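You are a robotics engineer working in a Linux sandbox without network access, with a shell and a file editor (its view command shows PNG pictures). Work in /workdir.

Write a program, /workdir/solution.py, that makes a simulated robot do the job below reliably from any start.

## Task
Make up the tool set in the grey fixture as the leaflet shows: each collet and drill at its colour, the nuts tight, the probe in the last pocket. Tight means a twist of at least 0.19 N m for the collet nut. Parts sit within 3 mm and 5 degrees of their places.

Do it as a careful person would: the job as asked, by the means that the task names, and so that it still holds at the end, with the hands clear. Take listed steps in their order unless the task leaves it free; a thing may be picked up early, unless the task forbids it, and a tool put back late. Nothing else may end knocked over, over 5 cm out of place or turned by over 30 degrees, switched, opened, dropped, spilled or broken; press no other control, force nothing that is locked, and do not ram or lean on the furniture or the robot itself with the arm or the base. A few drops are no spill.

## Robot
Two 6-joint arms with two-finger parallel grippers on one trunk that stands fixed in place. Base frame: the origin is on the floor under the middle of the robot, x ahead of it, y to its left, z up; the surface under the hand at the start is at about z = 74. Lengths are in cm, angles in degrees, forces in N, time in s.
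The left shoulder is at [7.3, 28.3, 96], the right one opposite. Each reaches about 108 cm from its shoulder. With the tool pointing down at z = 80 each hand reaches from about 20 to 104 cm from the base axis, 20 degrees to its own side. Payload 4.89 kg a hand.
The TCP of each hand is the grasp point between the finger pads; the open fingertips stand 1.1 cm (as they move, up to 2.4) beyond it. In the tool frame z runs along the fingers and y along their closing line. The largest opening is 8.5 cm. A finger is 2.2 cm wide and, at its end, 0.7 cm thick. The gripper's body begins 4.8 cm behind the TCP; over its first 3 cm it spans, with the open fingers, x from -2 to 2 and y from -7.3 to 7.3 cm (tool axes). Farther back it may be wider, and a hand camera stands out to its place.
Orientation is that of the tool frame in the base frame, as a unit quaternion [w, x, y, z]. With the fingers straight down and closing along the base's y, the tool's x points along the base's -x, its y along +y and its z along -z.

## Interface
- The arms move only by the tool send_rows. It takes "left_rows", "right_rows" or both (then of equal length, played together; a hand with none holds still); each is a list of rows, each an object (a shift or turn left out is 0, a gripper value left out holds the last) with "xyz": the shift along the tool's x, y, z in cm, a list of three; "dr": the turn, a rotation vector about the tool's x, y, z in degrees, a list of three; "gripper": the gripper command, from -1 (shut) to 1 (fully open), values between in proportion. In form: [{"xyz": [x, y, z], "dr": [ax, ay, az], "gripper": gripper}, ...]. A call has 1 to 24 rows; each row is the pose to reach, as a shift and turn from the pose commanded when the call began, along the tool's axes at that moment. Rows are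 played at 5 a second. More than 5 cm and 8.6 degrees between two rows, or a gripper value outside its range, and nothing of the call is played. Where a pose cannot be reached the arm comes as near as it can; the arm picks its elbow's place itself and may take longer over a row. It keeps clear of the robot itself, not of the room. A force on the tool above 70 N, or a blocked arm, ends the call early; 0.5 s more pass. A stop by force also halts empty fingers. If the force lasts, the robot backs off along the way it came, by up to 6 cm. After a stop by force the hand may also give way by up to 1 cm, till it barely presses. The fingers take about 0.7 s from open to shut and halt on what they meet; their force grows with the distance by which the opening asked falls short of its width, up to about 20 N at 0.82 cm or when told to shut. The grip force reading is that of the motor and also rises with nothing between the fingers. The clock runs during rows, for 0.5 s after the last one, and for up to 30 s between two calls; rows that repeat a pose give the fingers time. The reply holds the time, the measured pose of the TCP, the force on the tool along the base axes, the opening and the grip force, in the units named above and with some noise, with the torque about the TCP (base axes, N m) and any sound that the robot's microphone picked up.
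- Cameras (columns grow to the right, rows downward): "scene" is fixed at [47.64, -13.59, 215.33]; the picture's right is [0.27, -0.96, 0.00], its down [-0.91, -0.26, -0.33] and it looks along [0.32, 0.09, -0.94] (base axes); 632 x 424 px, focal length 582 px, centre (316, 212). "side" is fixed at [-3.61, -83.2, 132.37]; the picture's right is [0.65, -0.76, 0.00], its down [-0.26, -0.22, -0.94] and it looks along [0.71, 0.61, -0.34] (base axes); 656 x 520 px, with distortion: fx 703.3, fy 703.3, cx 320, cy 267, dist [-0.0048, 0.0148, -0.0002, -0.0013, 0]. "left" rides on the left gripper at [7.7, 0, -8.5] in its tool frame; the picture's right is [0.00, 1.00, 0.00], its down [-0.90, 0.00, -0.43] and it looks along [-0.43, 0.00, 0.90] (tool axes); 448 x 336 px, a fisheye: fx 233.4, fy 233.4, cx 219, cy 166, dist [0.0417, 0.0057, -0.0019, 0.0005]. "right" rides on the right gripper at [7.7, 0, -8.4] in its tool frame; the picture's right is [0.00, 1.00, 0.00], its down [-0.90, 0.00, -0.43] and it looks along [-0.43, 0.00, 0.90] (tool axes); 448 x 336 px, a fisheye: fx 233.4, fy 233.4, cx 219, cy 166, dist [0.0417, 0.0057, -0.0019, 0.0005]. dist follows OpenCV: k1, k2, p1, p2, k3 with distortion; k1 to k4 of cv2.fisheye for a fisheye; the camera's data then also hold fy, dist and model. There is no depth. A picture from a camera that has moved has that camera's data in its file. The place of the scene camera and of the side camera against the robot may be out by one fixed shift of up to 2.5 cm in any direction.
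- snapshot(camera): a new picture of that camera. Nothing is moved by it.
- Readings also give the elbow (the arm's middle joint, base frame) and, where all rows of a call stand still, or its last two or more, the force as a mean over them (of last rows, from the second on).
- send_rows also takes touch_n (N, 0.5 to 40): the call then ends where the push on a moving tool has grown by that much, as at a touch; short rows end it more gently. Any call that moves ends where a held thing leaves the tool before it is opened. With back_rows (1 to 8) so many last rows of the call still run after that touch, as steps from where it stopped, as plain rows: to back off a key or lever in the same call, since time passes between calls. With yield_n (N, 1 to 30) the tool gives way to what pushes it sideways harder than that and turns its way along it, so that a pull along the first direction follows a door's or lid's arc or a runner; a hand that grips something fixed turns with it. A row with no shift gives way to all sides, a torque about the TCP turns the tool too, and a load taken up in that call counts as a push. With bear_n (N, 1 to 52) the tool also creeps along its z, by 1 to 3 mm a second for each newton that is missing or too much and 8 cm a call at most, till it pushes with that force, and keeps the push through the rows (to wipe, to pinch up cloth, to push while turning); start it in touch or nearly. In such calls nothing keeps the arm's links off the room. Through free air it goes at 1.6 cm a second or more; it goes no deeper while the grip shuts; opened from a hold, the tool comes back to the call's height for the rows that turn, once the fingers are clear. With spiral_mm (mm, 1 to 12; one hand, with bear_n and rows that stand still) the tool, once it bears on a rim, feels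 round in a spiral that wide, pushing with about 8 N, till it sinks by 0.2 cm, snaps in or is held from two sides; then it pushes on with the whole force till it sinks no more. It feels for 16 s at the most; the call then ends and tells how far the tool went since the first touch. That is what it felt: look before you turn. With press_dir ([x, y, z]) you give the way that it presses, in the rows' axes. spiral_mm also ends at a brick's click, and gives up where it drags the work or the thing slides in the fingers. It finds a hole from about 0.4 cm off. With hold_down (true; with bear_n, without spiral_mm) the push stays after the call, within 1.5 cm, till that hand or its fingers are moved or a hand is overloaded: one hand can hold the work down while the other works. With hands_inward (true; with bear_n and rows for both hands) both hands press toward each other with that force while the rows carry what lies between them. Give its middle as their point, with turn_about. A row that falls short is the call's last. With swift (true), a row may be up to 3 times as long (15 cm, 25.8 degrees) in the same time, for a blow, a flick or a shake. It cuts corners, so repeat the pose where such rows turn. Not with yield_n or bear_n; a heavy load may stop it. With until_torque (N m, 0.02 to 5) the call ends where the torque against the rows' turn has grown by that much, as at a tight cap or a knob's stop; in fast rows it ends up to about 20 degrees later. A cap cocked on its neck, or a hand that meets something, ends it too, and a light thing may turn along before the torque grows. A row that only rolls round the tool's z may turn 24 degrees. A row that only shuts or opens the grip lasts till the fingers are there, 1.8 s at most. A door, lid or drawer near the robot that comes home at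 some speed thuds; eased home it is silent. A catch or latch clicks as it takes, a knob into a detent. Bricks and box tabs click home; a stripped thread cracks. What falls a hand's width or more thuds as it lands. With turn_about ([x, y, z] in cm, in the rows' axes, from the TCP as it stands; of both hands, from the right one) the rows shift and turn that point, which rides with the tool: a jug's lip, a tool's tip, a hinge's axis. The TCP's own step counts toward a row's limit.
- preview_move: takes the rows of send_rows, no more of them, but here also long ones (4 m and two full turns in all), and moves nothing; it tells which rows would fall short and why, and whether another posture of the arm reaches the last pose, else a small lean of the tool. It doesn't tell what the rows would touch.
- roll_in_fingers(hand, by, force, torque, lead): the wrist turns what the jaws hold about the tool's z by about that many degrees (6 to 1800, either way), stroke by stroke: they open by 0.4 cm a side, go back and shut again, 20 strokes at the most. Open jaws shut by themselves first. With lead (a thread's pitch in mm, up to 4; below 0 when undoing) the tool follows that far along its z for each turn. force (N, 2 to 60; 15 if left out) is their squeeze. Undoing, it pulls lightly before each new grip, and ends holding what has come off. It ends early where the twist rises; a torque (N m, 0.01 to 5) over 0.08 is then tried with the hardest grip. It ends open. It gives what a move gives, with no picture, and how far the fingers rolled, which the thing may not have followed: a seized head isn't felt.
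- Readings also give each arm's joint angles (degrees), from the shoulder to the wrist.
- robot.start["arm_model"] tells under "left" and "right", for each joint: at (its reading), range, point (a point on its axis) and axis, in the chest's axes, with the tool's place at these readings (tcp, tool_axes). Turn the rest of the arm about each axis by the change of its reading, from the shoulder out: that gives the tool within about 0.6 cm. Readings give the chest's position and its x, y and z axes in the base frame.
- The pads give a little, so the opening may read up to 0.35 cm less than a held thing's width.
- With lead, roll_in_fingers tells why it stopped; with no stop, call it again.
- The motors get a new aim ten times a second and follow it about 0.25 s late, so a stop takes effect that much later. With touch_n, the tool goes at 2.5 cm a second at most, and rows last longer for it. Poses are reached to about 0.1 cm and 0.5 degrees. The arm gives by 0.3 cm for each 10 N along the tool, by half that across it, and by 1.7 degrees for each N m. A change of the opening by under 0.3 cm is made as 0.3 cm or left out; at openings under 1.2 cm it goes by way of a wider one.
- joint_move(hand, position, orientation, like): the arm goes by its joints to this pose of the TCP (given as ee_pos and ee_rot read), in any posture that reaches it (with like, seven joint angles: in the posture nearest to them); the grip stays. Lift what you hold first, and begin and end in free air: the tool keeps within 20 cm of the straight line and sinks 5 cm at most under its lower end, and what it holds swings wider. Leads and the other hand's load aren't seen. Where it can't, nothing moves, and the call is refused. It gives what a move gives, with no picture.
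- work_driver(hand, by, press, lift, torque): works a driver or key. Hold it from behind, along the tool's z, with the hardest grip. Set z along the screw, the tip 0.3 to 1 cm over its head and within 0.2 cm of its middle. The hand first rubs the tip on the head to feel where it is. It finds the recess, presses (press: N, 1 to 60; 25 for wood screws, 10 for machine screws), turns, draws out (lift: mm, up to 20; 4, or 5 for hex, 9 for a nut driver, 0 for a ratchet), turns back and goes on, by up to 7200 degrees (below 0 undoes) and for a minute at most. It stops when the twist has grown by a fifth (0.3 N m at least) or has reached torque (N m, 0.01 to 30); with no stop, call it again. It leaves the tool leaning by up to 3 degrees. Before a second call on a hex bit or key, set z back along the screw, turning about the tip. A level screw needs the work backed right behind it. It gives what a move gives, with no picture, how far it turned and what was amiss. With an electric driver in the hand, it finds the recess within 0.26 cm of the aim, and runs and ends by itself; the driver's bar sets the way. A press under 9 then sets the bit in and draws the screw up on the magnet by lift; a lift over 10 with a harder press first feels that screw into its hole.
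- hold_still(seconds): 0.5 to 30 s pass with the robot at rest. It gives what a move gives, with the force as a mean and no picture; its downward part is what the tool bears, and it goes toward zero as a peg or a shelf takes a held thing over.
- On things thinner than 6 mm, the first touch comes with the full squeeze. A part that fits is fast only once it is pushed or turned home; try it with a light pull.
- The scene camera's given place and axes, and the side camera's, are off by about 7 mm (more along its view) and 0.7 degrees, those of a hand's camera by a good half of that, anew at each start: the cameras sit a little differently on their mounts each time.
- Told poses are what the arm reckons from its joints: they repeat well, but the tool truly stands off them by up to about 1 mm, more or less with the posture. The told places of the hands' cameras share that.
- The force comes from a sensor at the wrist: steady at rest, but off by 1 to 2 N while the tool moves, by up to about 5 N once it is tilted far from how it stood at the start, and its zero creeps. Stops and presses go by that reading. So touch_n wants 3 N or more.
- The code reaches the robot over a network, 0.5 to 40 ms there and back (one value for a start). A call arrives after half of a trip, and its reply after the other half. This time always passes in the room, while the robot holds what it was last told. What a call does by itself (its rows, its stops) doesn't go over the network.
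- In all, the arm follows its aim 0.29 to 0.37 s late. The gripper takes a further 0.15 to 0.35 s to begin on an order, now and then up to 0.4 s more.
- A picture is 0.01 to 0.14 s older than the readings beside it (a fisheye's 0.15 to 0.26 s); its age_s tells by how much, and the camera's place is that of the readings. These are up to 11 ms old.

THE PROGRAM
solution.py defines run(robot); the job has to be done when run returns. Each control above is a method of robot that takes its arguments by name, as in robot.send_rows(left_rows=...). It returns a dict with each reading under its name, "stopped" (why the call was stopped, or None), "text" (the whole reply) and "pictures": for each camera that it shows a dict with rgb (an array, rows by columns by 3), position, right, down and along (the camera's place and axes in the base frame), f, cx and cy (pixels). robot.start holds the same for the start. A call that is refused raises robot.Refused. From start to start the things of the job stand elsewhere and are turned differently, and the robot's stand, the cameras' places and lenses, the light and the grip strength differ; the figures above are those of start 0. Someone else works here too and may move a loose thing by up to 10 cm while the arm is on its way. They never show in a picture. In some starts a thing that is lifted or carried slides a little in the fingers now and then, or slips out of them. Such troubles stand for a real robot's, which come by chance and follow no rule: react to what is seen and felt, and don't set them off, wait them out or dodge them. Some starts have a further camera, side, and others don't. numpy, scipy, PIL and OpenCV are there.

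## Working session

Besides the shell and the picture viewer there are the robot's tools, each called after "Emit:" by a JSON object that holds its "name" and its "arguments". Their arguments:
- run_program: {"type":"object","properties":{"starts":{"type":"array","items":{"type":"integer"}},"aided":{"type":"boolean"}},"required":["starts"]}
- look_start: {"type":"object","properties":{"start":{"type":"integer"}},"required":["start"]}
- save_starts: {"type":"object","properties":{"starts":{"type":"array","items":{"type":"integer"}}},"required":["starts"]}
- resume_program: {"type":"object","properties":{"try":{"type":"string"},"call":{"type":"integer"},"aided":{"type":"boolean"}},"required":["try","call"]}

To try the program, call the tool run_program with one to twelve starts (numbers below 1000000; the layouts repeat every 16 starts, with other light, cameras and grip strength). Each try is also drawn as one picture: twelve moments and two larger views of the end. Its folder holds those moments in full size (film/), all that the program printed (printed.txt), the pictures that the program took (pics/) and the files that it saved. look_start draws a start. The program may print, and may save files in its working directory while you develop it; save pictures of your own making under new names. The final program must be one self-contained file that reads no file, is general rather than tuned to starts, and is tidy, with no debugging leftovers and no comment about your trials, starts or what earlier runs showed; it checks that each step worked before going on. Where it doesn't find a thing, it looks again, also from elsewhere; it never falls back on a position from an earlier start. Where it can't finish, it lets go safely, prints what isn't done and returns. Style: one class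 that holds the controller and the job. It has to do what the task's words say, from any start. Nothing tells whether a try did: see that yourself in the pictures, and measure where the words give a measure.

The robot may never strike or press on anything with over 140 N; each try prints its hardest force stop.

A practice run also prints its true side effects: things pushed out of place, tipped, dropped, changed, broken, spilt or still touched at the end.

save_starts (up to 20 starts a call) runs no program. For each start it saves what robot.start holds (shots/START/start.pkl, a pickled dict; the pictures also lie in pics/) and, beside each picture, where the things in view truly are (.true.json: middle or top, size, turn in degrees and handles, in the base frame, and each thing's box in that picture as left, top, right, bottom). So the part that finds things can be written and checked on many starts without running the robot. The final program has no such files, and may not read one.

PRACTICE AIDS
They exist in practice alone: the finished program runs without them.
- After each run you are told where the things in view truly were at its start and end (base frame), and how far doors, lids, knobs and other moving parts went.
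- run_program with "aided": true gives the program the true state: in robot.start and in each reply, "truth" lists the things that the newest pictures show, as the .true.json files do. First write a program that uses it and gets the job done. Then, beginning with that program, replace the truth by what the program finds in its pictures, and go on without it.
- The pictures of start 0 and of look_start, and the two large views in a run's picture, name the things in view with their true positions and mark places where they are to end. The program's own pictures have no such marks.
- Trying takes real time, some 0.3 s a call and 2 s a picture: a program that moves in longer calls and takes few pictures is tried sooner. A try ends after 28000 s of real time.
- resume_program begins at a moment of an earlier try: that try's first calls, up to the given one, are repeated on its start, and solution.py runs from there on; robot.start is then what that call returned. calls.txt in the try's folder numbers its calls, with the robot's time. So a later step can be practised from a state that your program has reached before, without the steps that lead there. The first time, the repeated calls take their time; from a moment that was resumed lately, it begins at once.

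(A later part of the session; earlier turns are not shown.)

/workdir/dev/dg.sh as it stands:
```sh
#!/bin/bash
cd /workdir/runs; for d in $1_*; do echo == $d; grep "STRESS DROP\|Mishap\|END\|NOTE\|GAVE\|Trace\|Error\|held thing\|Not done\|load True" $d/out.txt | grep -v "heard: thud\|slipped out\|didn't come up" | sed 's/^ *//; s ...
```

Emit:
{"name": "run_program", "arguments": {"starts": [102,103,104,105,106,107]}}

```text
start 102: the program ran to its end; ended at 3603 s after 1486 calls; force stops 0; side effects: none; picture: runs/036_start102/film.png
truly, at the start (base frame, cm): collet holder middle [69.4, 41.5, 76.2], turned 61.0 degrees; red-topped collet middle [80.9, 3.6, 75.7], turned 12.0 degrees; red-banded drill middle [77.8, -14.2, 79.0], turned -102.0 degrees; collet holder middle [101.8, 39.1, 76.2], turned -26.0 degrees; blue-topped collet middle [81.8, 17.5, 75.7], turned 104.0 degrees; blue-banded drill middle [75.7, -24.0, 79.2], turned -102.0 degrees; collet holder middle [82.4, 38.1, 76.0], turned 177.0 degrees; green-topped collet middle [75.2, 3.6, 76.2], turned -92.0 degrees; green-banded drill middle [78.9, -9.3, 79.5], turned -102.0 degrees; collet holder middle [71.1, -44.5, 76.2], turned 36.0 degrees; yellow-topped collet middle [70.9, 14.0, 75.1], turned -71.0 degrees; yellow-banded drill middle [76.8, -19.1, 79.7], turned -102.0 degrees; setting probe middle [95.8, -28.1, 76.2], turned 61.0 degrees; collet nut middle [66.3, 11.7, 75.1], turned -23.0 degrees; collet nut middle [66.2, 3.4, 75.1], turned 111.0 degrees; collet nut middle [65.5, -6.7, 75.1], turned 43.0 degrees
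truly, at the end (base frame, cm): collet holder middle [90.0, 13.0, 81.0], turned 89.0 degrees; red-topped collet middle [90.0, 13.0, 86.5], turned 22.0 degrees; red-banded drill middle [113.0, 24.5, 74.3], turned 117.0 degrees; collet holder middle [90.0, -11.0, 81.0], turned 88.0 degrees; blue-topped collet middle [90.1, 5.0, 86.5], turned 95.0 degrees; blue-banded drill middle [90.1, 5.0, 88.2], turned -91.0 degrees; collet holder middle [90.0, 5.1, 81.0], turned -92.0 degrees; green-topped collet middle [90.0, -3.0, 86.5], turned -100.0 degrees; green-banded drill middle [90.0, -3.0, 88.5], turned -97.0 degrees; collet holder middle [90.0, -2.9, 81.0], turned -92.0 degrees; yellow-topped collet middle [90.0, -11.0, 86.5], turned 147.0 degrees; yellow-banded drill middle [90.1, -11.0, 88.7], turned -96.0 degrees; setting probe middle [90.0, -19.0, 84.1], turned 88.0 degrees; collet nut middle [66.3, 11.7, 75.1], turned -23.0 degrees; collet nut middle [90.0, 5.1, 87.3], turned 102.0 degrees; collet nut middle [90.0, -2.9, 87.3], turned 20.0 degrees

start 103: the program ran to its end; ended at 2852 s after 1103 calls; force stops 0; side effects: none; picture: runs/036_start103/film.png
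truly, at the start (base frame, cm): collet holder middle [91.5, 17.7, 76.2], turned -19.0 degrees; red-topped collet middle [84.2, 7.1, 75.7], turned 120.0 degrees; red-banded drill middle [78.5, -18.8, 79.0], turned -90.0 degrees; collet holder middle [71.3, 18.4, 76.2], turned -26.0 degrees; blue-topped collet middle [81.4, 13.2, 75.7], turned 13.0 degrees; blue-banded drill middle [78.5, -28.8, 79.2], turned -90.0 degrees; collet holder middle [94.9, 32.0, 76.2], turned -58.0 degrees; green-topped collet middle [83.5, -5.3, 75.7], turned -70.0 degrees; green-banded drill middle [78.5, -13.8, 79.5], turned -90.0 degrees; collet holder middle [100.4, -37.9, 76.1], turned 137.0 degrees; yellow-topped collet middle [72.7, 9.0, 75.7], turned 152.0 degrees; yellow-banded drill middle [78.5, -23.9, 79.7], turned -90.0 degrees; setting probe middle [90.9, -32.0, 76.2], turned 89.0 degrees; collet nut middle [66.5, 9.1, 75.1], turned -62.0 degrees; collet nut middle [69.1, -4.7, 75.1], turned -46.0 degrees; collet nut middle [68.8, -12.8, 75.1], turned -90.0 degrees
truly, at the end (base frame, cm): collet holder middle [90.0, -7.9, 81.0], turned -92.0 degrees; red-topped collet middle [90.0, 8.0, 86.5], turned 86.0 degrees; red-banded drill middle [90.0, 8.1, 88.0], turned -63.0 degrees; collet holder middle [90.0, 0.1, 81.0], turned -92.0 degrees; blue-topped collet middle [90.0, 0.1, 86.5], turned 13.0 degrees; blue-banded drill middle [90.1, 0.1, 88.2], turned -69.0 degrees; collet holder middle [90.0, -16.0, 81.0], turned 88.0 degrees; green-topped collet middle [90.0, -7.9, 86.5], turned -90.0 degrees; green-banded drill middle [90.0, -7.9, 88.5], turned -90.0 degrees; collet holder middle [90.0, 8.1, 81.0], turned -92.0 degrees; yellow-topped collet middle [90.0, -16.0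, 86.5], turned 122.0 degrees; yellow-banded drill middle [90.0, -16.0, 88.7], turned -93.0 degrees; setting probe middle [90.0, -24.0, 84.1], turned -91.0 degrees; collet nut middle [90.0, 8.1, 87.3], turned -73.0 degrees; collet nut middle [90.0, 0.1, 87.3], turned -21.0 degrees; collet nut middle [90.0, -7.9, 87.3], turned -70.0 degrees

start 104: the program ran to its end; ended at 2231 s after 857 calls; force stops 0; side effects: none; picture: runs/036_start104/film.png
truly, at the start (base frame, cm): collet holder middle [77.4, 34.1, 80.5], turned 154.0 degrees; red-topped collet middle [75.2, -4.0, 75.7], turned 130.0 degrees; red-banded drill middle [77.4, -15.1, 79.0], turned -99.0 degrees; collet holder middle [65.2, 30.8, 76.2], turned -81.0 degrees; blue-topped collet middle [84.1, 22.2, 75.7], turned 71.0 degrees; blue-banded drill middle [75.9, -25.0, 79.2], turned -99.0 degrees; collet holder middle [100.3, 26.3, 76.2], turned -77.0 degrees; green-topped collet middle [82.5, 0.5, 75.7], turned -175.0 degrees; green-banded drill middle [78.1, -10.1, 79.5], turned -99.0 degrees; collet holder middle [98.5, -34.3, 76.2], turned -49.0 degrees; yellow-topped collet middle [79.0, 22.3, 75.7], turned 150.0 degrees; yellow-banded drill middle [76.6, -20.0, 79.7], turned -99.0 degrees; setting probe middle [80.6, -33.1, 83.9], turned -73.0 degrees; collet nut middle [63.8, 10.8, 75.1], turned -162.0 degrees; collet nut middle [66.3, 2.8, 75.1], turned 63.0 degrees; collet nut middle [68.5, -4.9, 75.1], turned 120.0 degrees
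truly, at the end (base frame, cm): collet holder middle [90.0, 13.0, 81.0], turned 88.0 degrees; red-topped collet middle [90.0, 12.9, 86.5], turned 139.0 degrees; red-banded drill middle [90.0, 12.9, 88.0], turned -63.0 degrees; collet holder middle [90.0, 5.0, 81.0], turned -92.0 degrees; blue-topped collet middle [90.0, 4.9, 86.5], turned -55.0 degrees; blue-banded drill middle [90.1, 4.9, 88.2], turned -85.0 degrees; collet holder middle [90.0, -10.9, 81.0], turned -92.0 degrees; green-topped collet middle [90.0, -3.0, 86.5], turned -172.0 degrees; green-banded drill middle [90.0, -3.0, 88.5], turned -91.0 degrees; collet holder middle [90.0, -3.0, 81.0], turned -92.0 degrees; yellow-topped collet middle [90.0, -10.9, 86.5], turned 111.0 degrees; yellow-banded drill middle [90.1, -10.9, 88.7], turned -93.0 degrees; setting probe middle [90.0, -18.9, 84.1], turned -92.0 degrees; collet nut middle [90.0, -10.9, 87.3], turned 158.0 degrees; collet nut middle [90.0, 13.0, 87.3], turned 71.0 degrees; collet nut middle [90.0, 5.0, 87.3], turned 141.0 degrees

start 105: the program ran to its end; ended at 3760 s after 1601 calls; force stops 0; side effects: none; picture: runs/036_start105/film.png
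truly, at the start (base frame, cm): collet holder middle [67.9, 15.6, 76.2], turned -103.0 degrees; red-topped collet middle [82.6, 2.6, 75.7], turned 173.0 degrees; red-banded drill middle [76.1, -15.0, 79.0], turned -88.0 degrees; collet holder middle [72.4, 37.0, 76.2], turned 9.0 degrees; blue-topped collet middle [82.7, 8.7, 75.7], turned 65.0 degrees; blue-banded drill middle [76.4, -25.0, 79.2], turned -88.0 degrees; collet holder middle [101.5, 26.0, 76.2], turned 169.0 degrees; green-topped collet middle [82.8, -4.8, 75.7], turned -164.0 degrees; green-banded drill middle [75.9, -10.0, 79.5], turned -88.0 degrees; collet holder middle [99.4, -36.3, 76.2], turned -31.0 degrees; yellow-topped collet middle [76.1, 9.2, 76.2], turned -84.0 degrees; yellow-banded drill middle [76.2, -20.0, 79.7], turned -88.0 degrees; setting probe middle [90.9, -49.6, 76.1], turned -161.0 degrees; collet nut middle [64.4, 2.4, 75.1], turned -85.0 degrees; collet nut middle [69.0, -3.5, 75.1], turned -90.0 degrees; collet nut middle [68.4, -12.5, 75.1], turned 64.0 degrees
truly, at the end (base frame, cm): collet holder middle [89.9, 7.9, 81.6], turned -85.0 degrees; red-topped collet middle [89.6, 7.6, 87.1], turned 174.0 degrees; red-banded drill middle [76.1, -15.0, 79.0], turned -88.0 degrees; collet holder middle [90.0, -8.0, 81.0], turned -92.0 degrees; blue-topped collet middle [90.0, 0.0, 86.5], turned 65.0 degrees; blue-banded drill middle [90.0, 0.0, 88.2], turned -76.0 degrees; collet holder middle [90.0, 0.0, 81.0], turned -92.0 degrees; green-topped collet middle [90.0, -8.0, 86.5], turned -158.0 degrees; green-banded drill middle [90.0, -8.0, 88.5], turned -82.0 degrees; collet holder middle [90.0, -16.0, 81.0], turned 88.0 degrees; yellow-topped collet middle [90.0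, -15.9, 86.5], turned -107.0 degrees; yellow-banded drill middle [90.0, -15.9, 88.7], turned -88.0 degrees; setting probe middle [90.0, -23.9, 84.1], turned -91.0 degrees; collet nut middle [64.4, 2.4, 75.1], turned -85.0 degrees; collet nut middle [90.0, 0.0, 87.3], turned -86.0 degrees; collet nut middle [90.0, -8.0, 87.3], turned 84.0 degrees

start 106: the program ran to its end; ended at 2386 s after 950 calls; force stops 0; side effects: none; picture: runs/036_start106/film.png
truly, at the start (base frame, cm): collet holder middle [62.4, 20.6, 76.2], turned -176.0 degrees; red-topped collet middle [84.4, 4.4, 75.7], turned 37.0 degrees; red-banded drill middle [79.7, -12.5, 79.0], turned -102.0 degrees; collet holder middle [89.0, 21.6, 76.2], turned 23.0 degrees; blue-topped collet middle [73.9, 12.2, 75.7], turned 20.0 degrees; blue-banded drill middle [77.6, -22.3, 79.2], turned -102.0 degrees; collet holder middle [87.4, 37.4, 76.2], turned 156.0 degrees; green-topped collet middle [77.5, 2.0, 76.2], turned -90.0 degrees; green-banded drill middle [80.8, -7.7, 79.5], turned -102.0 degrees; collet holder middle [79.9, -44.5, 76.2], turned 157.0 degrees; yellow-topped collet middle [82.5, 9.1, 75.7], turned -173.0 degrees; yellow-banded drill middle [78.7, -17.4, 79.7], turned -102.0 degrees; setting probe middle [101.6, -37.0, 76.1], turned 61.0 degrees; collet nut middle [65.8, 9.4, 75.1], turned -92.0 degrees; collet nut middle [69.5, 2.2, 75.1], turned 47.0 degrees; collet nut middle [67.7, -8.7, 75.1], turned 170.0 degrees
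truly, at the end (base frame, cm): collet holder middle [90.0, 13.0, 81.0], turned -92.0 degrees; red-topped collet middle [90.0, 13.0, 86.5], turned 16.0 degrees; red-banded drill middle [90.0, 13.0, 88.0], turned -112.0 degrees; collet holder middle [90.0, -11.0, 81.0], turned -92.0 degrees; blue-topped collet middle [90.0, 5.1, 86.5], turned 15.0 degrees; blue-banded drill middle [89.9, 5.1, 88.2], turned -91.0 degrees; collet holder middle [90.0, 5.1, 81.0], turned -92.0 degrees; green-topped collet middle [90.0, -3.0, 86.5], turned -98.0 degrees; green-banded drill middle [90.0, -3.0, 88.5], turned -108.0 degrees; collet holder middle [90.0, -3.1, 81.0], turned 88.0 degrees; yellow-topped collet middle [90.0, -11.0, 86.5], turned 171.0 degrees; yellow-banded drill middle [90.0, -11.0, 88.7], turned -95.0 degrees; setting probe middle [90.0, -19.1, 84.1], turned -88.0 degrees; collet nut middle [90.0, 5.1, 87.3], turned -70.0 degrees; collet nut middle [90.0, 13.0, 87.3], turned 52.0 degrees; collet nut middle [90.0, -3.1, 87.3], turned 176.0 degrees

start 107: the program ran to its end; ended at 2277 s after 899 calls; force stops 0; side effects: none; picture: runs/036_start107/film.png
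truly, at the start (base frame, cm): collet holder middle [99.2, 37.9, 76.2], turned -46.0 degrees; red-topped collet middle [76.1, -4.2, 75.7], turned 29.0 degrees; red-banded drill middle [76.6, -16.6, 79.0], turned -86.0 degrees; collet holder middle [66.9, 31.4, 76.2], turned -138.0 degrees; blue-topped collet middle [70.3, 12.1, 75.7], turned -144.0 degrees; blue-banded drill middle [77.2, -26.6, 79.2], turned -86.0 degrees; collet holder middle [85.1, 40.0, 76.2], turned 176.0 degrees; green-topped collet middle [83.0, 4.4, 75.7], turned 154.0 degrees; green-banded drill middle [76.3, -11.6, 79.5], turned -86.0 degrees; collet holder middle [81.4, -45.3, 76.2], turned -59.0 degrees; yellow-topped collet middle [81.7, 17.3, 75.7], turned 8.0 degrees; yellow-banded drill middle [76.9, -21.6, 79.7], turned -86.0 degrees; setting probe middle [91.1, -27.3, 76.1], turned -2.0 degrees; collet nut middle [66.7, 19.2, 75.1], turned -155.0 degrees; collet nut middle [67.0, 1.8, 75.1], turned -90.0 degrees; collet nut middle [68.8, -8.4, 75.1], turned 177.0 degrees
truly, at the end (base frame, cm): collet holder middle [90.0, -11.1, 81.0], turned -92.0 degrees; red-topped collet middle [90.0, 13.0, 86.5], turned 32.0 degrees; red-banded drill middle [90.0, 13.0, 88.0], turned -60.0 degrees; collet holder middle [90.0, 5.0, 81.0], turned -92.0 degrees; blue-topped collet middle [90.0, 4.9, 86.5], turned -153.0 degrees; blue-banded drill middle [90.0, 4.9, 88.2], turned -73.0 degrees; collet holder middle [90.0, 13.0, 81.0], turned -92.0 degrees; green-topped collet middle [90.0, -3.0, 86.5], turned 141.0 degrees; green-banded drill middle [90.0, -3.0, 88.5], turned -83.0 degrees; collet holder middle [90.0, -3.1, 81.0], turned -92.0 degrees; yellow-topped collet middle [90.0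, -11.1, 86.5], turned -11.0 degrees; yellow-banded drill middle [90.0, -11.1, 88.7], turned -72.0 degrees; setting probe middle [90.0, -19.0, 84.1], turned -88.0 degrees; collet nut middle [90.0, 13.0, 87.3], turned -158.0 degrees; collet nut middle [90.0, 5.0, 87.3], turned -77.0 degrees; collet nut middle [90.0, -3.1, 87.3], turned -164.0 degrees
```

```bash
cd /workdir; dev/dg.sh 036
```

```text
== 036_start102
#182 SLIP
#292 SLIP
#373 SLIP
Mishap: the red drill isn't at its place.
#735 SLIP
      4 Mishap: no grip on the red drill.
Not done: the red drill at the red pocket.
Not done: the nut at the red pocket.
END calls 1486 sim 3602.8 real 2110 cpu 589 mem 440
4 0.06 0.58] 4 0.3  0.59] 4 0.05 0.29] 
== 036_start103
#145 SLIP
#616 load True green drill[90.56 -8.37 93.14]t0 w0.94
END calls 1103 sim 2851.6 real 1834 cpu 474 mem 424
2 0.05 0.4 ]  0.03  0.37] 1 0.26 0.55] 6 0.   0.32] 
== 036_start104
END calls 857 sim 2231.4 real 1444 cpu 323 mem 461
5 0.04 0.43] -0.01  0.41] 4 0.26 0.44]  0.11  0.55] 
== 036_start105
#167 load True holder[90.09 -8.03 89.57]t2 w4.55
     12 Mishap: no room to turn the red collet.
Traceback (most recent call last):
END calls 1601 sim 3759.6 real 2115 cpu 488 mem 406
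-0.01  0.29]  0.24  0.4 ]  0.23  0.44] 
== 036_start106
Mishap: the blue drill isn't at its place.
END calls 950 sim 2386.1 real 1481 cpu 294 mem 399
4 0.08 0.61] 5 0.07 0.37]  0.27  0.32] 3 0.16 0.63] 
== 036_start107
#795 SLIP
END calls 899 sim 2277.1 real 1401 cpu 295 mem 398
2 0.03 0.63] 4 0.03 0.42] 3 0.24 0.65] 7 0.03 0.31] 
```

```bash
cd /workdir/dev/src; cat g_job.py
```

```text
    # ----------------------------------------------------------------------------- handling

    def close_views(self, hand, thing):
        self.set_grip(hand, OPEN)
        side_on = thing.kind.family == "drill" and thing.rot[2, 2] > 0.7
        target = thing.pos + thing.rot[:, 2] * (thing.kind.length / 2 if thing.kind.length < 11 else 7.9)
        return self.look_around(hand, target, self.random.uniform(-12, 12) + np.array([-45, 45]), 40 if side_on else 62)

    def inspect(self, hand, thing):
        """Measure a part, and the loose blocks next to it, with the hand that is to work on it. Returns the views."""
        views, self.at_work = self.close_views(hand, thing), (middle_of(thing), np.eye(3))
        self.refind_blocks(thing, views)
        need(self.refind(thing, views), f"the {thing.kind.name} isn't where it was")
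        return views

    def reach_in(self, hand, pos, way, name):
        """Go straight from the stand-off to a grip."""
        self.way_out, self.at_work = (hand, way, self.opening[hand]), (pos, self.aim[hand][1])
        need(not self.glide(hand, pos, step=0.5, touch_n=6), f"the fingers met something at the {name}")

    def back_out(self):
        """Open the hand that reached in, and draw it back."""
        (hand, way, opening), self.way_out = self.way_out, None
        self.set_grip(hand, opening)
        self.glide(hand, self.aim[hand][0] + STAND_OFF * way)

    def pick(self, plan, views):
        """Grip a part as planned, after a last look to see that it is still there."""
        hand, thing, before = plan.hand, plan.thing, Record(**vars(plan.thing))
        for doubted in (False, True):
            self.set_grip(hand, plan.opening)
            need(self.travel(hand, plan.pos + STAND_OFF * plan.way, plan.rot), f"no way to the {thing.kind.name}")
            view = self.snap(hand)
            if doubted or self.refind(Record(**vars(thing)), [view]):
                break
            views = self.inspect(hand, thing)
        self.refind(thing, [*views, view])
        need(norm(middle_of(thing) - middle_of(before)) < 0.6, f"the {thing.kind.name} has moved")
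        change = thing.rot @ before.rot.T
        pos, rot = thing.pos + change @ (plan.pos - before.pos), change @ plan.rot
        self.glide(hand, pos + (STAND_OFF - 1) * plan.way, rot)
        self.reach_in(hand, pos, plan.way, thing.kind.name)
        width = self.set_grip(hand, 0)
        need(0.15 < width < plan.grip.span + 0.5, f"the fingers missed the {thing.kind.name}")
        self.load[hand] = Record(**vars(gripped(thing, *self.pose(hand))), width=width, thing=thing,
                                 home=Record(**vars(thing)))
        self.things = without(self.things, [thing])

    def lift(self, plan, views):
        hand, name, rise = plan.hand, plan.thing.kind.name, self.lift_for(plan.thing)
        self.pick(plan, views)
        need(self.load[hand].width > plan.grip.width - 0.7, f"the fingers took the {name} at the wrong place")
        need(not self.glide(hand, self.aim[hand][0] + rise * UP), f"the {name} didn't come up")
        self.way_out = None

    def held(self, hand):
        """The part in the hand, where it is now."""
        return placed(self.load[hand], *self.pose(hand))

    def holding(self, hand):
        return self.load[hand] is not None and abs(self.reading[f"{hand}_grip_width"] - self.load[hand].width) < 0.4

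    def feel_load(self, hand):
        if not self.holding(hand):
            self.at_work = middle_of(self.held(hand)), np.eye(3)
            raise Trouble(f"the {self.load[hand].kind.name} slipped out")

    def check_load(self, hand):
        """See and feel whether the part is still in the hand. Returns whether it has slid or turned there."""
        self.feel_load(hand)
        load, (pos, rot) = self.load[hand], self.pose(hand)
        moved = moved_in_hand(self.held(hand), self.snap(hand), pos + 1.4 * rot[:, 2], rot[:, 1])
        if moved:
            load.pos, load.rot = (moved.pos - pos) @ rot, rot.T @ moved.rot
        return bool(moved)

    def giving(self, hand, goal, rise):
        """The best tool pose for putting the held part at the goal, or None."""
        load = self.load[hand]
        give = one_of(self.holds(hand, goal, Record(pos=load.pos[None], rot=load.rot[None], span=load.width), rise), 0)
        return give if np.isfinite(give.score) else None

    def carry(self, hand, goal, rise):
        """Bring the held part over the goal. Returns the plan for putting it there."""
        for _ in range(3):
            give = self.giving(hand, goal, rise)
            need(give, f"the {goal.kind.name} can't be put down as it is held")
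            arrived = self.travel(hand, give.pos + rise * UP, give.rot)
            self.feel_load(hand)
            need(arrived, f"no way with the {goal.kind.name}")
            if not self.check_load(hand):
                break
        return give

    def release(self, hand, way, opening):
        """Let go and draw back. Returns the part where it was let go."""
        thing, now = self.load[hand].thing, self.held(hand)
        thing.pos, thing.rot = now.pos, now.rot
        self.things.append(thing)
        self.load[hand], self.way_out = None, (hand, way, opening)
        self.back_out()
        return thing

    def lower(self, hand, goal, rise):
        """Lower the held part into a hole, tapping around for it where it meets the rim. Returns the part, let go."""
        give, (_, loose, within, _) = self.carry(hand, goal, rise), HEIGHTS[goal.kind.family]
        for tap in TAPS:
            across = unit(give.rot[:, 1] * [1, 1, 0])
            pos = give.pos + tap[0] * np.cross(UP, across) + tap[1] * across
            self.at_work = goal.pos, np.eye(3)
            self.glide(hand, pos + rise * UP)
            self.feel_load(hand)
            self.glide(hand, pos, step=0.4, touch_n=4 if goal.kind.length < 11 else 7)
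            self.feel_load(hand)
            if self.pose(hand)[0][2] - pos[2] < within - loose:
                return self.release(hand, give.way, give.opening)
            self.glide(hand, pos + rise * UP)
            if self.check_load(hand):
                give = self.carry(hand, goal, rise)
        raise Trouble(f"the {goal.kind.name} didn't go in")

    def lay_down(self, hand, spot):
        """Put the held part on a spot of the table, or back into its hole."""
        if self.lift_for(spot) > 3.0:
            return self.set_down(self.lower(hand, spot, self.lift_for(spot)))
        give = self.carry(hand, spot, 3.0)
        self.glide(hand, give.pos - 0.3 * UP, step=0.4, touch_n=3)
        self.feel_load(hand)
        return self.set_down(self.release(hand, give.way, give.opening))

    def stage(self, hand, thing, goal, rise):
        """Lay a part down on a free spot, if possible one from where it can go to the goal."""
        views, options = self.inspect(hand, thing), []
        for spot in self.free_spots(thing, goal):
            if plan := self.transfer(thing, spot, 3.0, [hand]):
                options.append((plan, spot))
                if self.transfer(spot, goal, rise):
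                    options.reverse()
                    break
        need(options, f"no spot to lay the {thing.kind.name} down")
        self.lift(options[0][0], views)
        self.lay_down(hand, options[0][1])

    def slide(self, plan, views):
        """Grip a thing and slide it over the table as planned."""
        hand = plan.hand
        self.pick(plan, views)
        shares = np.r_[np.linspace(0, 1, int(max(norm(plan.slide.shift) / 0.5, abs(plan.slide.angle) / 3)) + 2), 1]
        pos, rot = slid(plan.thing, plan.slide, shares, *self.aim[hand])
        self.play(hand, pos, rot, touch_n=15)
        self.glide(hand, self.aim[hand][0] - 1.5 * UP, step=0.3, touch_n=3)
        self.release(hand, self.aim[hand][1] @ plan.rot.T @ plan.way, plan.opening)

    def drag(self, hand, thing):
        """Slide a lying part out of a tight spot."""
        views = self.inspect(hand, thing)
        plan = self.drag_for(thing, [hand])
        need(plan, f"no grip on the {thing.kind.name}")
        self.slide(plan, views)
        self.set_down(thing)
        self.follow(hand, thing)

    def budge(self, plan):
        """Slide a stand a little way off a part that it hems in, and look at everything anew."""
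        views = self.inspect(plan.hand, plan.thing)
        self.budged.append(plan.thing.pos)
        self.mishaps.append((middle_of(plan.part), np.eye(3)))
        self.slide(plan, views)
        self.survey()

    def shove(self, hand, thing):
        """Push a lying part that can't be gripped with the shut fingertips."""
        self.inspect(hand, thing)
        plan = self.shove_for(thing, [hand])
        need(plan, f"no room to shove the {thing.kind.name}")
        self.set_grip(hand, 0)
        need(self.travel(hand, plan.pos + STAND_OFF * plan.way, plan.rot), f"no way to the {thing.kind.name}")
        self.at_work = plan.pos, plan.rot
        self.glide(hand, plan.pos, step=0.4, touch_n=4)
        self.glide(hand, self.aim[hand][0] + plan.push, step=0.4, touch_n=12)
        self.glide(hand, self.aim[hand][0] - 0.4 * unit(plan.push) + 0.3 * UP)
        self.glide(hand, self.aim[hand][0] + STAND_OFF * plan.way, step=0.5, touch_n=10)
        self.mishaps.append(self.at_work)
        thing.pos, thing.rot = slid(thing, plan.slide, 1, thing.pos - HOVER * UP, thing.rot)
        self.follow(hand, thing)

    def follow(self, hand, thing):
        """See where a part has come to rest after a slide."""
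        try:
            self.inspect(hand, thing)
        except Trouble:
            self.things = without(self.things, [thing])
            self.rummage(middle_of(thing))
            need(not self.missing([thing.kind]), f"the {thing.kind.name} has rolled away")

    def make_handy(self, things, goal, rise, stubborn=False):
        """Move one of the parts to where it is easier to take, or else a long part that hems them in.

        Where there is no decent drag, or the parts are stubborn after some, a stand makes way if one can.
        """
        score, hand, thing = self.handiest(things)
        if score < EASY:
            lying = [thing for thing in things if abs(thing.rot[2, 2]) < 0.5]
            drag = best_of(map(self.drag_for, lying))
            ease = drag.score if drag else -np.inf
            skins = np.concatenate([skin_of(thing) for thing in things])
            beside = self.handiest([other for other in without(self.loose(HOLDER, PROBE), things)
                                    if distance_to(other, skins).min() < 2.5])
            if beside[0] > EASY and ease <= 1:
                score, hand, thing = beside
            elif drag and (ease > -2 and not stubborn or np.isfinite(score)):
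                return self.drag(drag.hand, drag.thing)
            elif not np.isfinite(score):
                if plan := best_of(self.budge_for(stand, part) for stand in self.loose(*STANDS) for part in things):
                    return self.budge(plan)
                if plan := drag if ease > -2 else best_of([drag, *map(self.shove_for, lying)]):
                    return (self.drag if plan is drag else self.shove)(plan.hand, plan.thing)
        need(np.isfinite(score), f"no grip on the {things[0].kind.name}", Impasse)
        return self.stage(hand, thing, Record(**{**vars(goal), "kind": thing.kind}), rise)

    # -------------------------------------------------------------------------------- steps

    @staticmethod
    def goal_at(station, kind):
        """Where a part is let go at its station, and by how much it is lowered to there."""
        _, loose, _, high = HEIGHTS[kind.family]
        return Record(kind=kind, pos=station.pos + loose * UP, rot=np.eye(3)), high - loose

    def clear_out(self):
        """While the fixture is empty, get the long parts out of the tight spots around it.

        In front of the fixture the probe can wait: the parts around it are gone when its turn comes.
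        """
        filled = unseen(self.fixture.pos, (4.6, 37, 20), self.fixture.rot)
        for _ in range(20):
            things = self.loose(HOLDER) + [part for part in self.loose(PROBE) if middle_of(part)[0] > filled.pos[0] - 6]
            self.things.append(filled)
            cramped = [thing for thing in things if self.best_grip(thing)[0] < EASY]
            self.things.pop()
            if not cramped:
                return
            station = min(self.stations, key=lambda station: norm(station.pos - cramped[0].pos))
            self.make_handy(cramped, *self.goal_at(station, HOLDER))

    def centre(self, hand, station):
        """Measure where the station's axis is for this hand, by its collet."""
        collet = station.parts[1]
        self.inspect(hand, collet)
        for thing in [station, *station.parts]:
            thing.pos = np.r_[collet.pos[:2], thing.pos[2]]

    def fetch(self, station, kind):
        """Lift a part of the kind in a grip that suits the station. Returns the hand."""
        for count in range(8):
            need(self.loose(kind), f"no {kind.name} is to be seen", Impasse)
            plan = best_of(self.transfer(thing, *self.goal_at(station, kind)) for thing in self.loose(kind))
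            if not plan:
                self.make_handy(self.loose(kind), *self.goal_at(station, kind), count > 1)
                continue
            if kind.family == "drill":
                self.centre(plan.hand, station)
            views = self.inspect(plan.hand, plan.thing)
            plan = self.transfer(plan.thing, *self.goal_at(station, kind), [plan.hand])
            if plan:
                self.lift(plan, views)
                return plan.hand
        raise Trouble(f"no way to fetch the {kind.name}")

    def feel(self, part, start=1.5):
        """Touch the top of a part at its station. Returns whether it is there; if so, its height is set."""
        grip, plans = feeling_grip(part.kind), []
        for hand in SIDE:
            options = self.holds(hand, part, grip, start + 0.5, np.abs(grip.pitch) < 56)
            options.score += grip.merit - 0.005 * norm(self.aim[hand][0] - part.pos)
            plans.append(one_of(options, options.score.argmax(), hand=hand))
        plan = best_of(plans)
        need(np.isfinite(plan.score), f"no room to touch the {part.kind.name}")
        self.set_grip(plan.hand, grip.width)
        need(self.travel(plan.hand, plan.pos + start * UP, plan.rot), f"no way to the {part.kind.name}")
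        lowest = plan.pos - (1.45 + above_place(part)) * UP
        self.glide(plan.hand, lowest, step=0.2, touch_n=4)
        short = self.pose(plan.hand)[0][2] - lowest[2]
        self.glide(plan.hand, plan.pos + (start + 0.5) * UP)
        if short > 0.17:
            part.pos = part.pos + (short - 0.45 - above_place(part)) * UP
        return short > 0.17

    def height_of(self, part):
        """How far a part at its station is felt to stand above its place."""
        need(self.feel(part), f"the {part.kind.name} isn't at its place")
        return above_place(part)

    def twist_felt(self, hand, part):
        """The torque on the hand about the part's axis."""
        lever = (self.pose(hand)[0] - part.pos) / 100
        return self.reading[f"{hand}_torque"][2] + np.cross(lever, self.reading[f"{hand}_wrist_force"])[2]

    def start_turning(self, part, sink):
        """Put the open hand around a part at its station. Returns the stroke that it can give it, that much lower."""
        part.pos = part.pos - sink * UP
        stroke = self.stroke_for(part, turning_grip(part.kind))
        start = stroke.pos[0] + sink * UP
        self.set_grip(stroke.hand, stroke.width + 1.2)
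        need(self.travel(stroke.hand, start + STAND_OFF * stroke.way[0], stroke.rot[0]),
             f"no way to the {part.kind.name}")
        self.reach_in(stroke.hand, start, stroke.way[0], part.kind.name)
        return stroke

    def turn_once(self, stroke, pos):
        """Grip and turn through the poses till the torque grows. Returns whether it did, and the last row."""
        hand = stroke.hand
        need(-0.7 < self.set_grip(hand, 0) - stroke.width < 0.5, "the fingers missed the part to be turned")
        resisted = self.play(hand, pos, stroke.rot, until_torque=0.2)
        last = int(norm(turn_between(stroke.rot, self.pose(hand)[1])).argmin())
        self.way_out = hand, stroke.way[last], stroke.width + 1.2
        return resisted, last

    def seat(self, part):
        """Turn a part, bearing lightly on it, till it has sunk to its place."""
        for _ in range(7):
            above = self.height_of(part)
            if above < SEATED:
                return
            stroke = self.start_turning(part, 0.12 if part.kind.length > 11 else min(above, 0.4))
            self.turn_once(stroke, stroke.pos)
            self.back_out()
        raise Trouble(f"the {part.kind.name} doesn't sink to its place")

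    def set_on_anew(self, stroke):
        """Lift the nut that the open hand is around, and set it down again."""
        self.set_grip(stroke.hand, 0)
        self.glide(stroke.hand, stroke.pos[0] + 1.5 * UP, step=0.3, touch_n=8)
        self.glide(stroke.hand, stroke.pos[0], step=0.3, touch_n=4)
        self.way_out = stroke.hand, stroke.way[0], stroke.width + 1.2

    def tighten(self, nut):
        """Screw a nut down in strokes till it takes the twist that makes it tight.

        Weak pads slip before the whole margin is reached, so it shrinks with each stroke that stalls.
        """
        above = max(self.height_of(nut), 0)
        stroke = self.start_turning(nut, above)
        hand, gone, stalls = stroke.hand, 0.0, 0
        for _ in range(60):
            heights = np.maximum(above - THREAD * (gone + 7.5 * np.arange(len(stroke.pos))) / 360, 0)
            pos = stroke.pos + np.outer(heights - 0.1, UP)
            stalled, last = self.turn_once(stroke, pos)
            rows = np.minimum(last + np.arange(5 + stalls % 4 if stalled else 1), len(pos) - 1)
            last = rows[-1]
            self.play(hand, pos[[*rows, last]], stroke.rot[[*rows, last]])
            twist = self.twist_felt(hand, nut)
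            self.set_grip(hand, stroke.width + 1.2)
            if twist - self.twist_felt(hand, nut) > TIGHT + max(0.12 - 0.02 * stalls, 0.03):
                self.back_out()
                need(self.height_of(nut) < SEATED, "the nut is jammed above its place")
                return
            gone, stalls = gone + 7.5 * last, stalls + bool(stalled)
            self.play(hand, stroke.pos[last::-1] + heights[last] * UP, stroke.rot[last::-1])
            if stalls < 3 and gone > 360 * (above / THREAD + 4):
                self.set_on_anew(stroke)
                raise Trouble("the nut didn't catch the thread")
        raise Trouble("the nut doesn't come tight")

    @staticmethod
    def has(station, kind):
        return any(part.kind is kind for part in station.parts)

    def fill(self, station, kind):
        """One step of the leaflet at one station."""
        if not self.has(station, kind):
            goal, rise = self.goal_at(station, kind)
            part = self.lower(self.fetch(station, kind), goal, rise)
            part.pos, part.rot = goal.pos, goal.rot
            station.parts.append(part)
        (self.tighten if kind is NUT else self.seat)(station.parts[-1])

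    # ----------------------------------------------------------------------------- recovery

    def let_go(self):
        """Empty the hands, laying down what they still hold, and draw them back."""
        for hand, load in self.load.items():
            if self.holding(hand) and not self.way_out:
                spots = itertools.chain([load.home], self.free_spots(self.held(hand), self.held(hand)))
                for spot in itertools.islice((spot for spot in spots if self.giving(hand, spot, 3.0)), 4):
                    with suppress(Trouble):
                        self.lay_down(hand, spot)
                        break
            if self.holding(hand):
                self.glide(hand, self.aim[hand][0] - 30 * UP, step=0.5, touch_n=4)
            if self.load[hand]:
                self.way_out = self.way_out or (hand, -self.aim[hand][1][:, 2], min(load.width + 1.2, OPEN))
            self.load[hand] = None
        if self.way_out:
            self.back_out()

    def review(self, station, kind):
        """Feel whether the part that was being put in is at its station, whatever went wrong."""
        self.things = without(self.things, [part for part in station.parts if part.kind is kind])
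        station.parts = [part for part in station.parts if part.kind is not kind]
        part = self.goal_at(station, kind)[0]
        self.things.append(part)
        try:
            if self.feel(part, 5.0):
                station.parts.append(part)
        finally:
            self.things = without(self.things, without([part], station.parts))

    def attempt(self, work):
        """Do some work. After a mishap, get clear, look at everything anew and try again."""
        troubles = []
        while len(troubles) < ATTEMPTS and troubles.count(Impasse) < IMPASSES:
            try:
                if self.unsure:
                    self.let_go()
                    if self.step:
                        self.review(*self.step)
                    self.survey()
                    self.unsure = False
                work()
                return True
            except (Trouble, self.robot.Refused) as trouble:
                print(f"Mishap: {trouble}.")
                troubles.append(type(trouble))
                self.mishaps += [self.at_work] if self.at_work else []
                self.at_work, self.unsure = None, True
        return False

    def steps(self):
        """The leaflet's steps in their order, as (station, kind of part)."""
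        tools = self.stations[:4]
        return [*((station, HOLDER) for station in tools), *((station, COLLETS[station.name]) for station in tools),
                *((station, DRILLS[station.name]) for station in tools), *((station, NUT) for station in tools),
                *((station, PROBE) for station in self.stations[4:])]

    def due(self):
        """The steps whose turn it is: those of one family, at the stations that aren't put off."""
        steps = [step for step in self.to_do if not step[0].put_off]
        return [step for step in steps if step[1].family == steps[0][1].family]

    def advance(self):
        """Do the next step. Among parts of one family, one that is hemmed in waits for the others."""
        begun = [step for step in self.due() if self.has(*step)]
        free = (step for step in self.due() if np.isfinite(self.handiest(self.loose(step[1]))[0]))
        self.step = next(itertools.chain(begun, free, self.due()))
        self.fill(*self.step)
        self.to_do, self.step = without(self.to_do, [self.step]), None

    def work_through(self):
        """Do the steps that are left. A station where one fails for good is put off."""
        for station in self.stations:
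            station.put_off = False
        while self.due():
            if not self.attempt(self.advance):
                (self.step or self.due()[0])[0].put_off, self.step = True, None

    def run(self):
        self.attempt(self.clear_out)
        self.to_do = self.steps()
        for _ in range(ROUNDS):
            self.work_through()
        self.let_go()
        self.clear_hands()
        for station, kind in self.to_do:
            print(f"Not done: the {kind.name} at the {station.name} pocket.")
        if self.fixture is None:
            print("Nothing is done: the fixture wasn't found.")


def run(robot):
    ToolSetJob(robot).run()
```

```bash
cd /workdir/runs; grep -n "Mishap\|SLIP\|held thing\|NOTE" 036_start105/out.txt | head -30 | cut -c1-200; n=$(grep -n "Mishap" 036_start105/out.txt | head -1 | cut -d: -f1); sed -n "$((n-45)),$((n+8))p" 036_start105/out.txt | cut -c1-220
```

```text
137:Mishap: no room to turn the red collet.
149:Mishap: no room to turn the red collet.
161:Mishap: no room to turn the red collet.
173:Mishap: no room to turn the red collet.
185:Mishap: no room to turn the red collet.
197:Mishap: no room to turn the red collet.
209:Mishap: no room to turn the red collet.
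221:Mishap: no room to turn the red collet.
387:Mishap: no room to turn the red collet.
399:Mishap: no room to turn the red collet.
411:Mishap: no room to turn the red collet.
423:Mishap: no room to turn the red collet.
    #218 t580 pick plan(right holder[ 99.41 -36.27  76.35]t92 z[ 0.26 -0.   -0.97] cam0.2 w4.60 o6.8 s1.80) [_,_]
      #222 refind holder[ 99.28 -36.3   76.35]t92 b0.71 n1
      #222 refind holder[ 99.33 -36.27  76.33]t92 b0.67 n3
    #229 load False holder[ 84.05 -62.09  79.31]t90 w4.55
    #230 stopped in row 10 (right hand): the force on the tool chan
    -> release holder[ 83.96 -61.91  76.38]t90
  #238 refind holder[ 83.93 -61.6   76.31]t91 b0.61 n2
  #238 t633 pick plan(right holder[ 83.93 -61.6   76.31]t91 z[ 0.72  0.02 -0.69] cam0.7 w4.60 o6.8 s2.49) [_,_]
    #241 refind holder[ 83.87 -61.6   76.31]t91 b0.76 n1
    #241 refind holder[ 83.87 -61.59  76.31]t91 b0.66 n3
  #245 t647 lower right holder[ 89.95 -15.95  81.8 ]t0 8.40
    #248 load False holder[ 90.13 -15.99  90.18]t0 w4.59
    -> release holder[ 90.01 -15.99  81.81]t0
  -> lower holder[ 90.01 -15.99  81.81]t0
  #255 stopped in row 16 (right hand): the force on the tool chan
  #256 feel True above 0.71 holder[ 89.95 -15.95  81.71]t0 F0.3,1.5
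  -> stroke_for stroke(right 21 z[-0.06  0.42 -0.91] cam-0.4)
  #266 stopped in row 16 (right hand): the force on the tool chan
  #267 feel True above 0.70 holder[ 89.95 -15.95  81.7 ]t0 F0.3,0.6
  -> stroke_for stroke(right 21 z[-0.06  0.42 -0.91] cam-0.4)
  #277 stopped in row 16 (right hand): the force on the tool chan
  #278 feel True above 0.69 holder[ 89.95 -15.95  81.69]t0 F0.3,0.5
  -> stroke_for stroke(right 21 z[-0.06  0.42 -0.91] cam-0.4)
  #288 stopped in row 19 (right hand): the force on the tool chan
  #289 feel True above 0.02 holder[ 89.95 -15.95  81.02]t0 F0.4,0.3
#289 t771 fill red red collet
  #296 refind red collet[82.64  2.54 75.75]t0 b0.91 n2
  #296 t793 pick plan(left red collet[82.64  2.54 75.75]t0 z[ 0.3  -0.17 -0.94] cam-0.3 w2.44 o4.6 s2.67) [_,_]
    #300 refind red collet[82.66  2.61 75.75]t0 b0.92 n1
    #300 refind red collet[82.65  2.58 75.75]t0 b0.91 n3
  #304 t812 lower left red collet[89.94  8.05 87.6 ]t0 3.65
    #306 load False red collet[89.95  8.07 91.23]t0 w2.48
    #308 stopped in row 7 (left hand): the force on the tool change
    #310 load False red collet[89.91  8.06 91.25]t0 w2.48
    #312 stopped in row 7 (left hand): the force on the tool change
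    #314 load False red collet[90.03  8.   91.23]t0 w2.48
    #316 stopped in row 7 (left hand): the force on the tool change
    #318 load False red collet[89.78  8.12 91.23]t0 w2.48
    #320 stopped in row 7 (left hand): the force on the tool change
    #322 load False red collet[89.96  8.17 91.24]t0 w2.48
    -> release red collet[89.82  7.87 87.62]t0
  -> lower red collet[89.82  7.87 87.62]t0
  #329 stopped in row 19 (left hand): the force on the tool chang
  #330 feel True above 0.56 red collet[89.94  8.05 87.06]t0 F3.6,-1.4
  #330 TROUBLE in stroke_for: no room to turn the red collet
Mishap: no room to turn the red collet.
#330 t856 let_go 
#330 t856 review red red collet
  #334 stopped in row 12 (left hand): the force on the tool chang
  #335 feel True above 0.59 red collet[89.94  8.05 87.09]t0 F3.4,-1.3
#335 t870 survey 
    take_stock #378 cpu138 [] missing []
    rummage #391 cpu139 [[89.94  8.05 85.85]] missing []
#391 t989 fill red red collet
```

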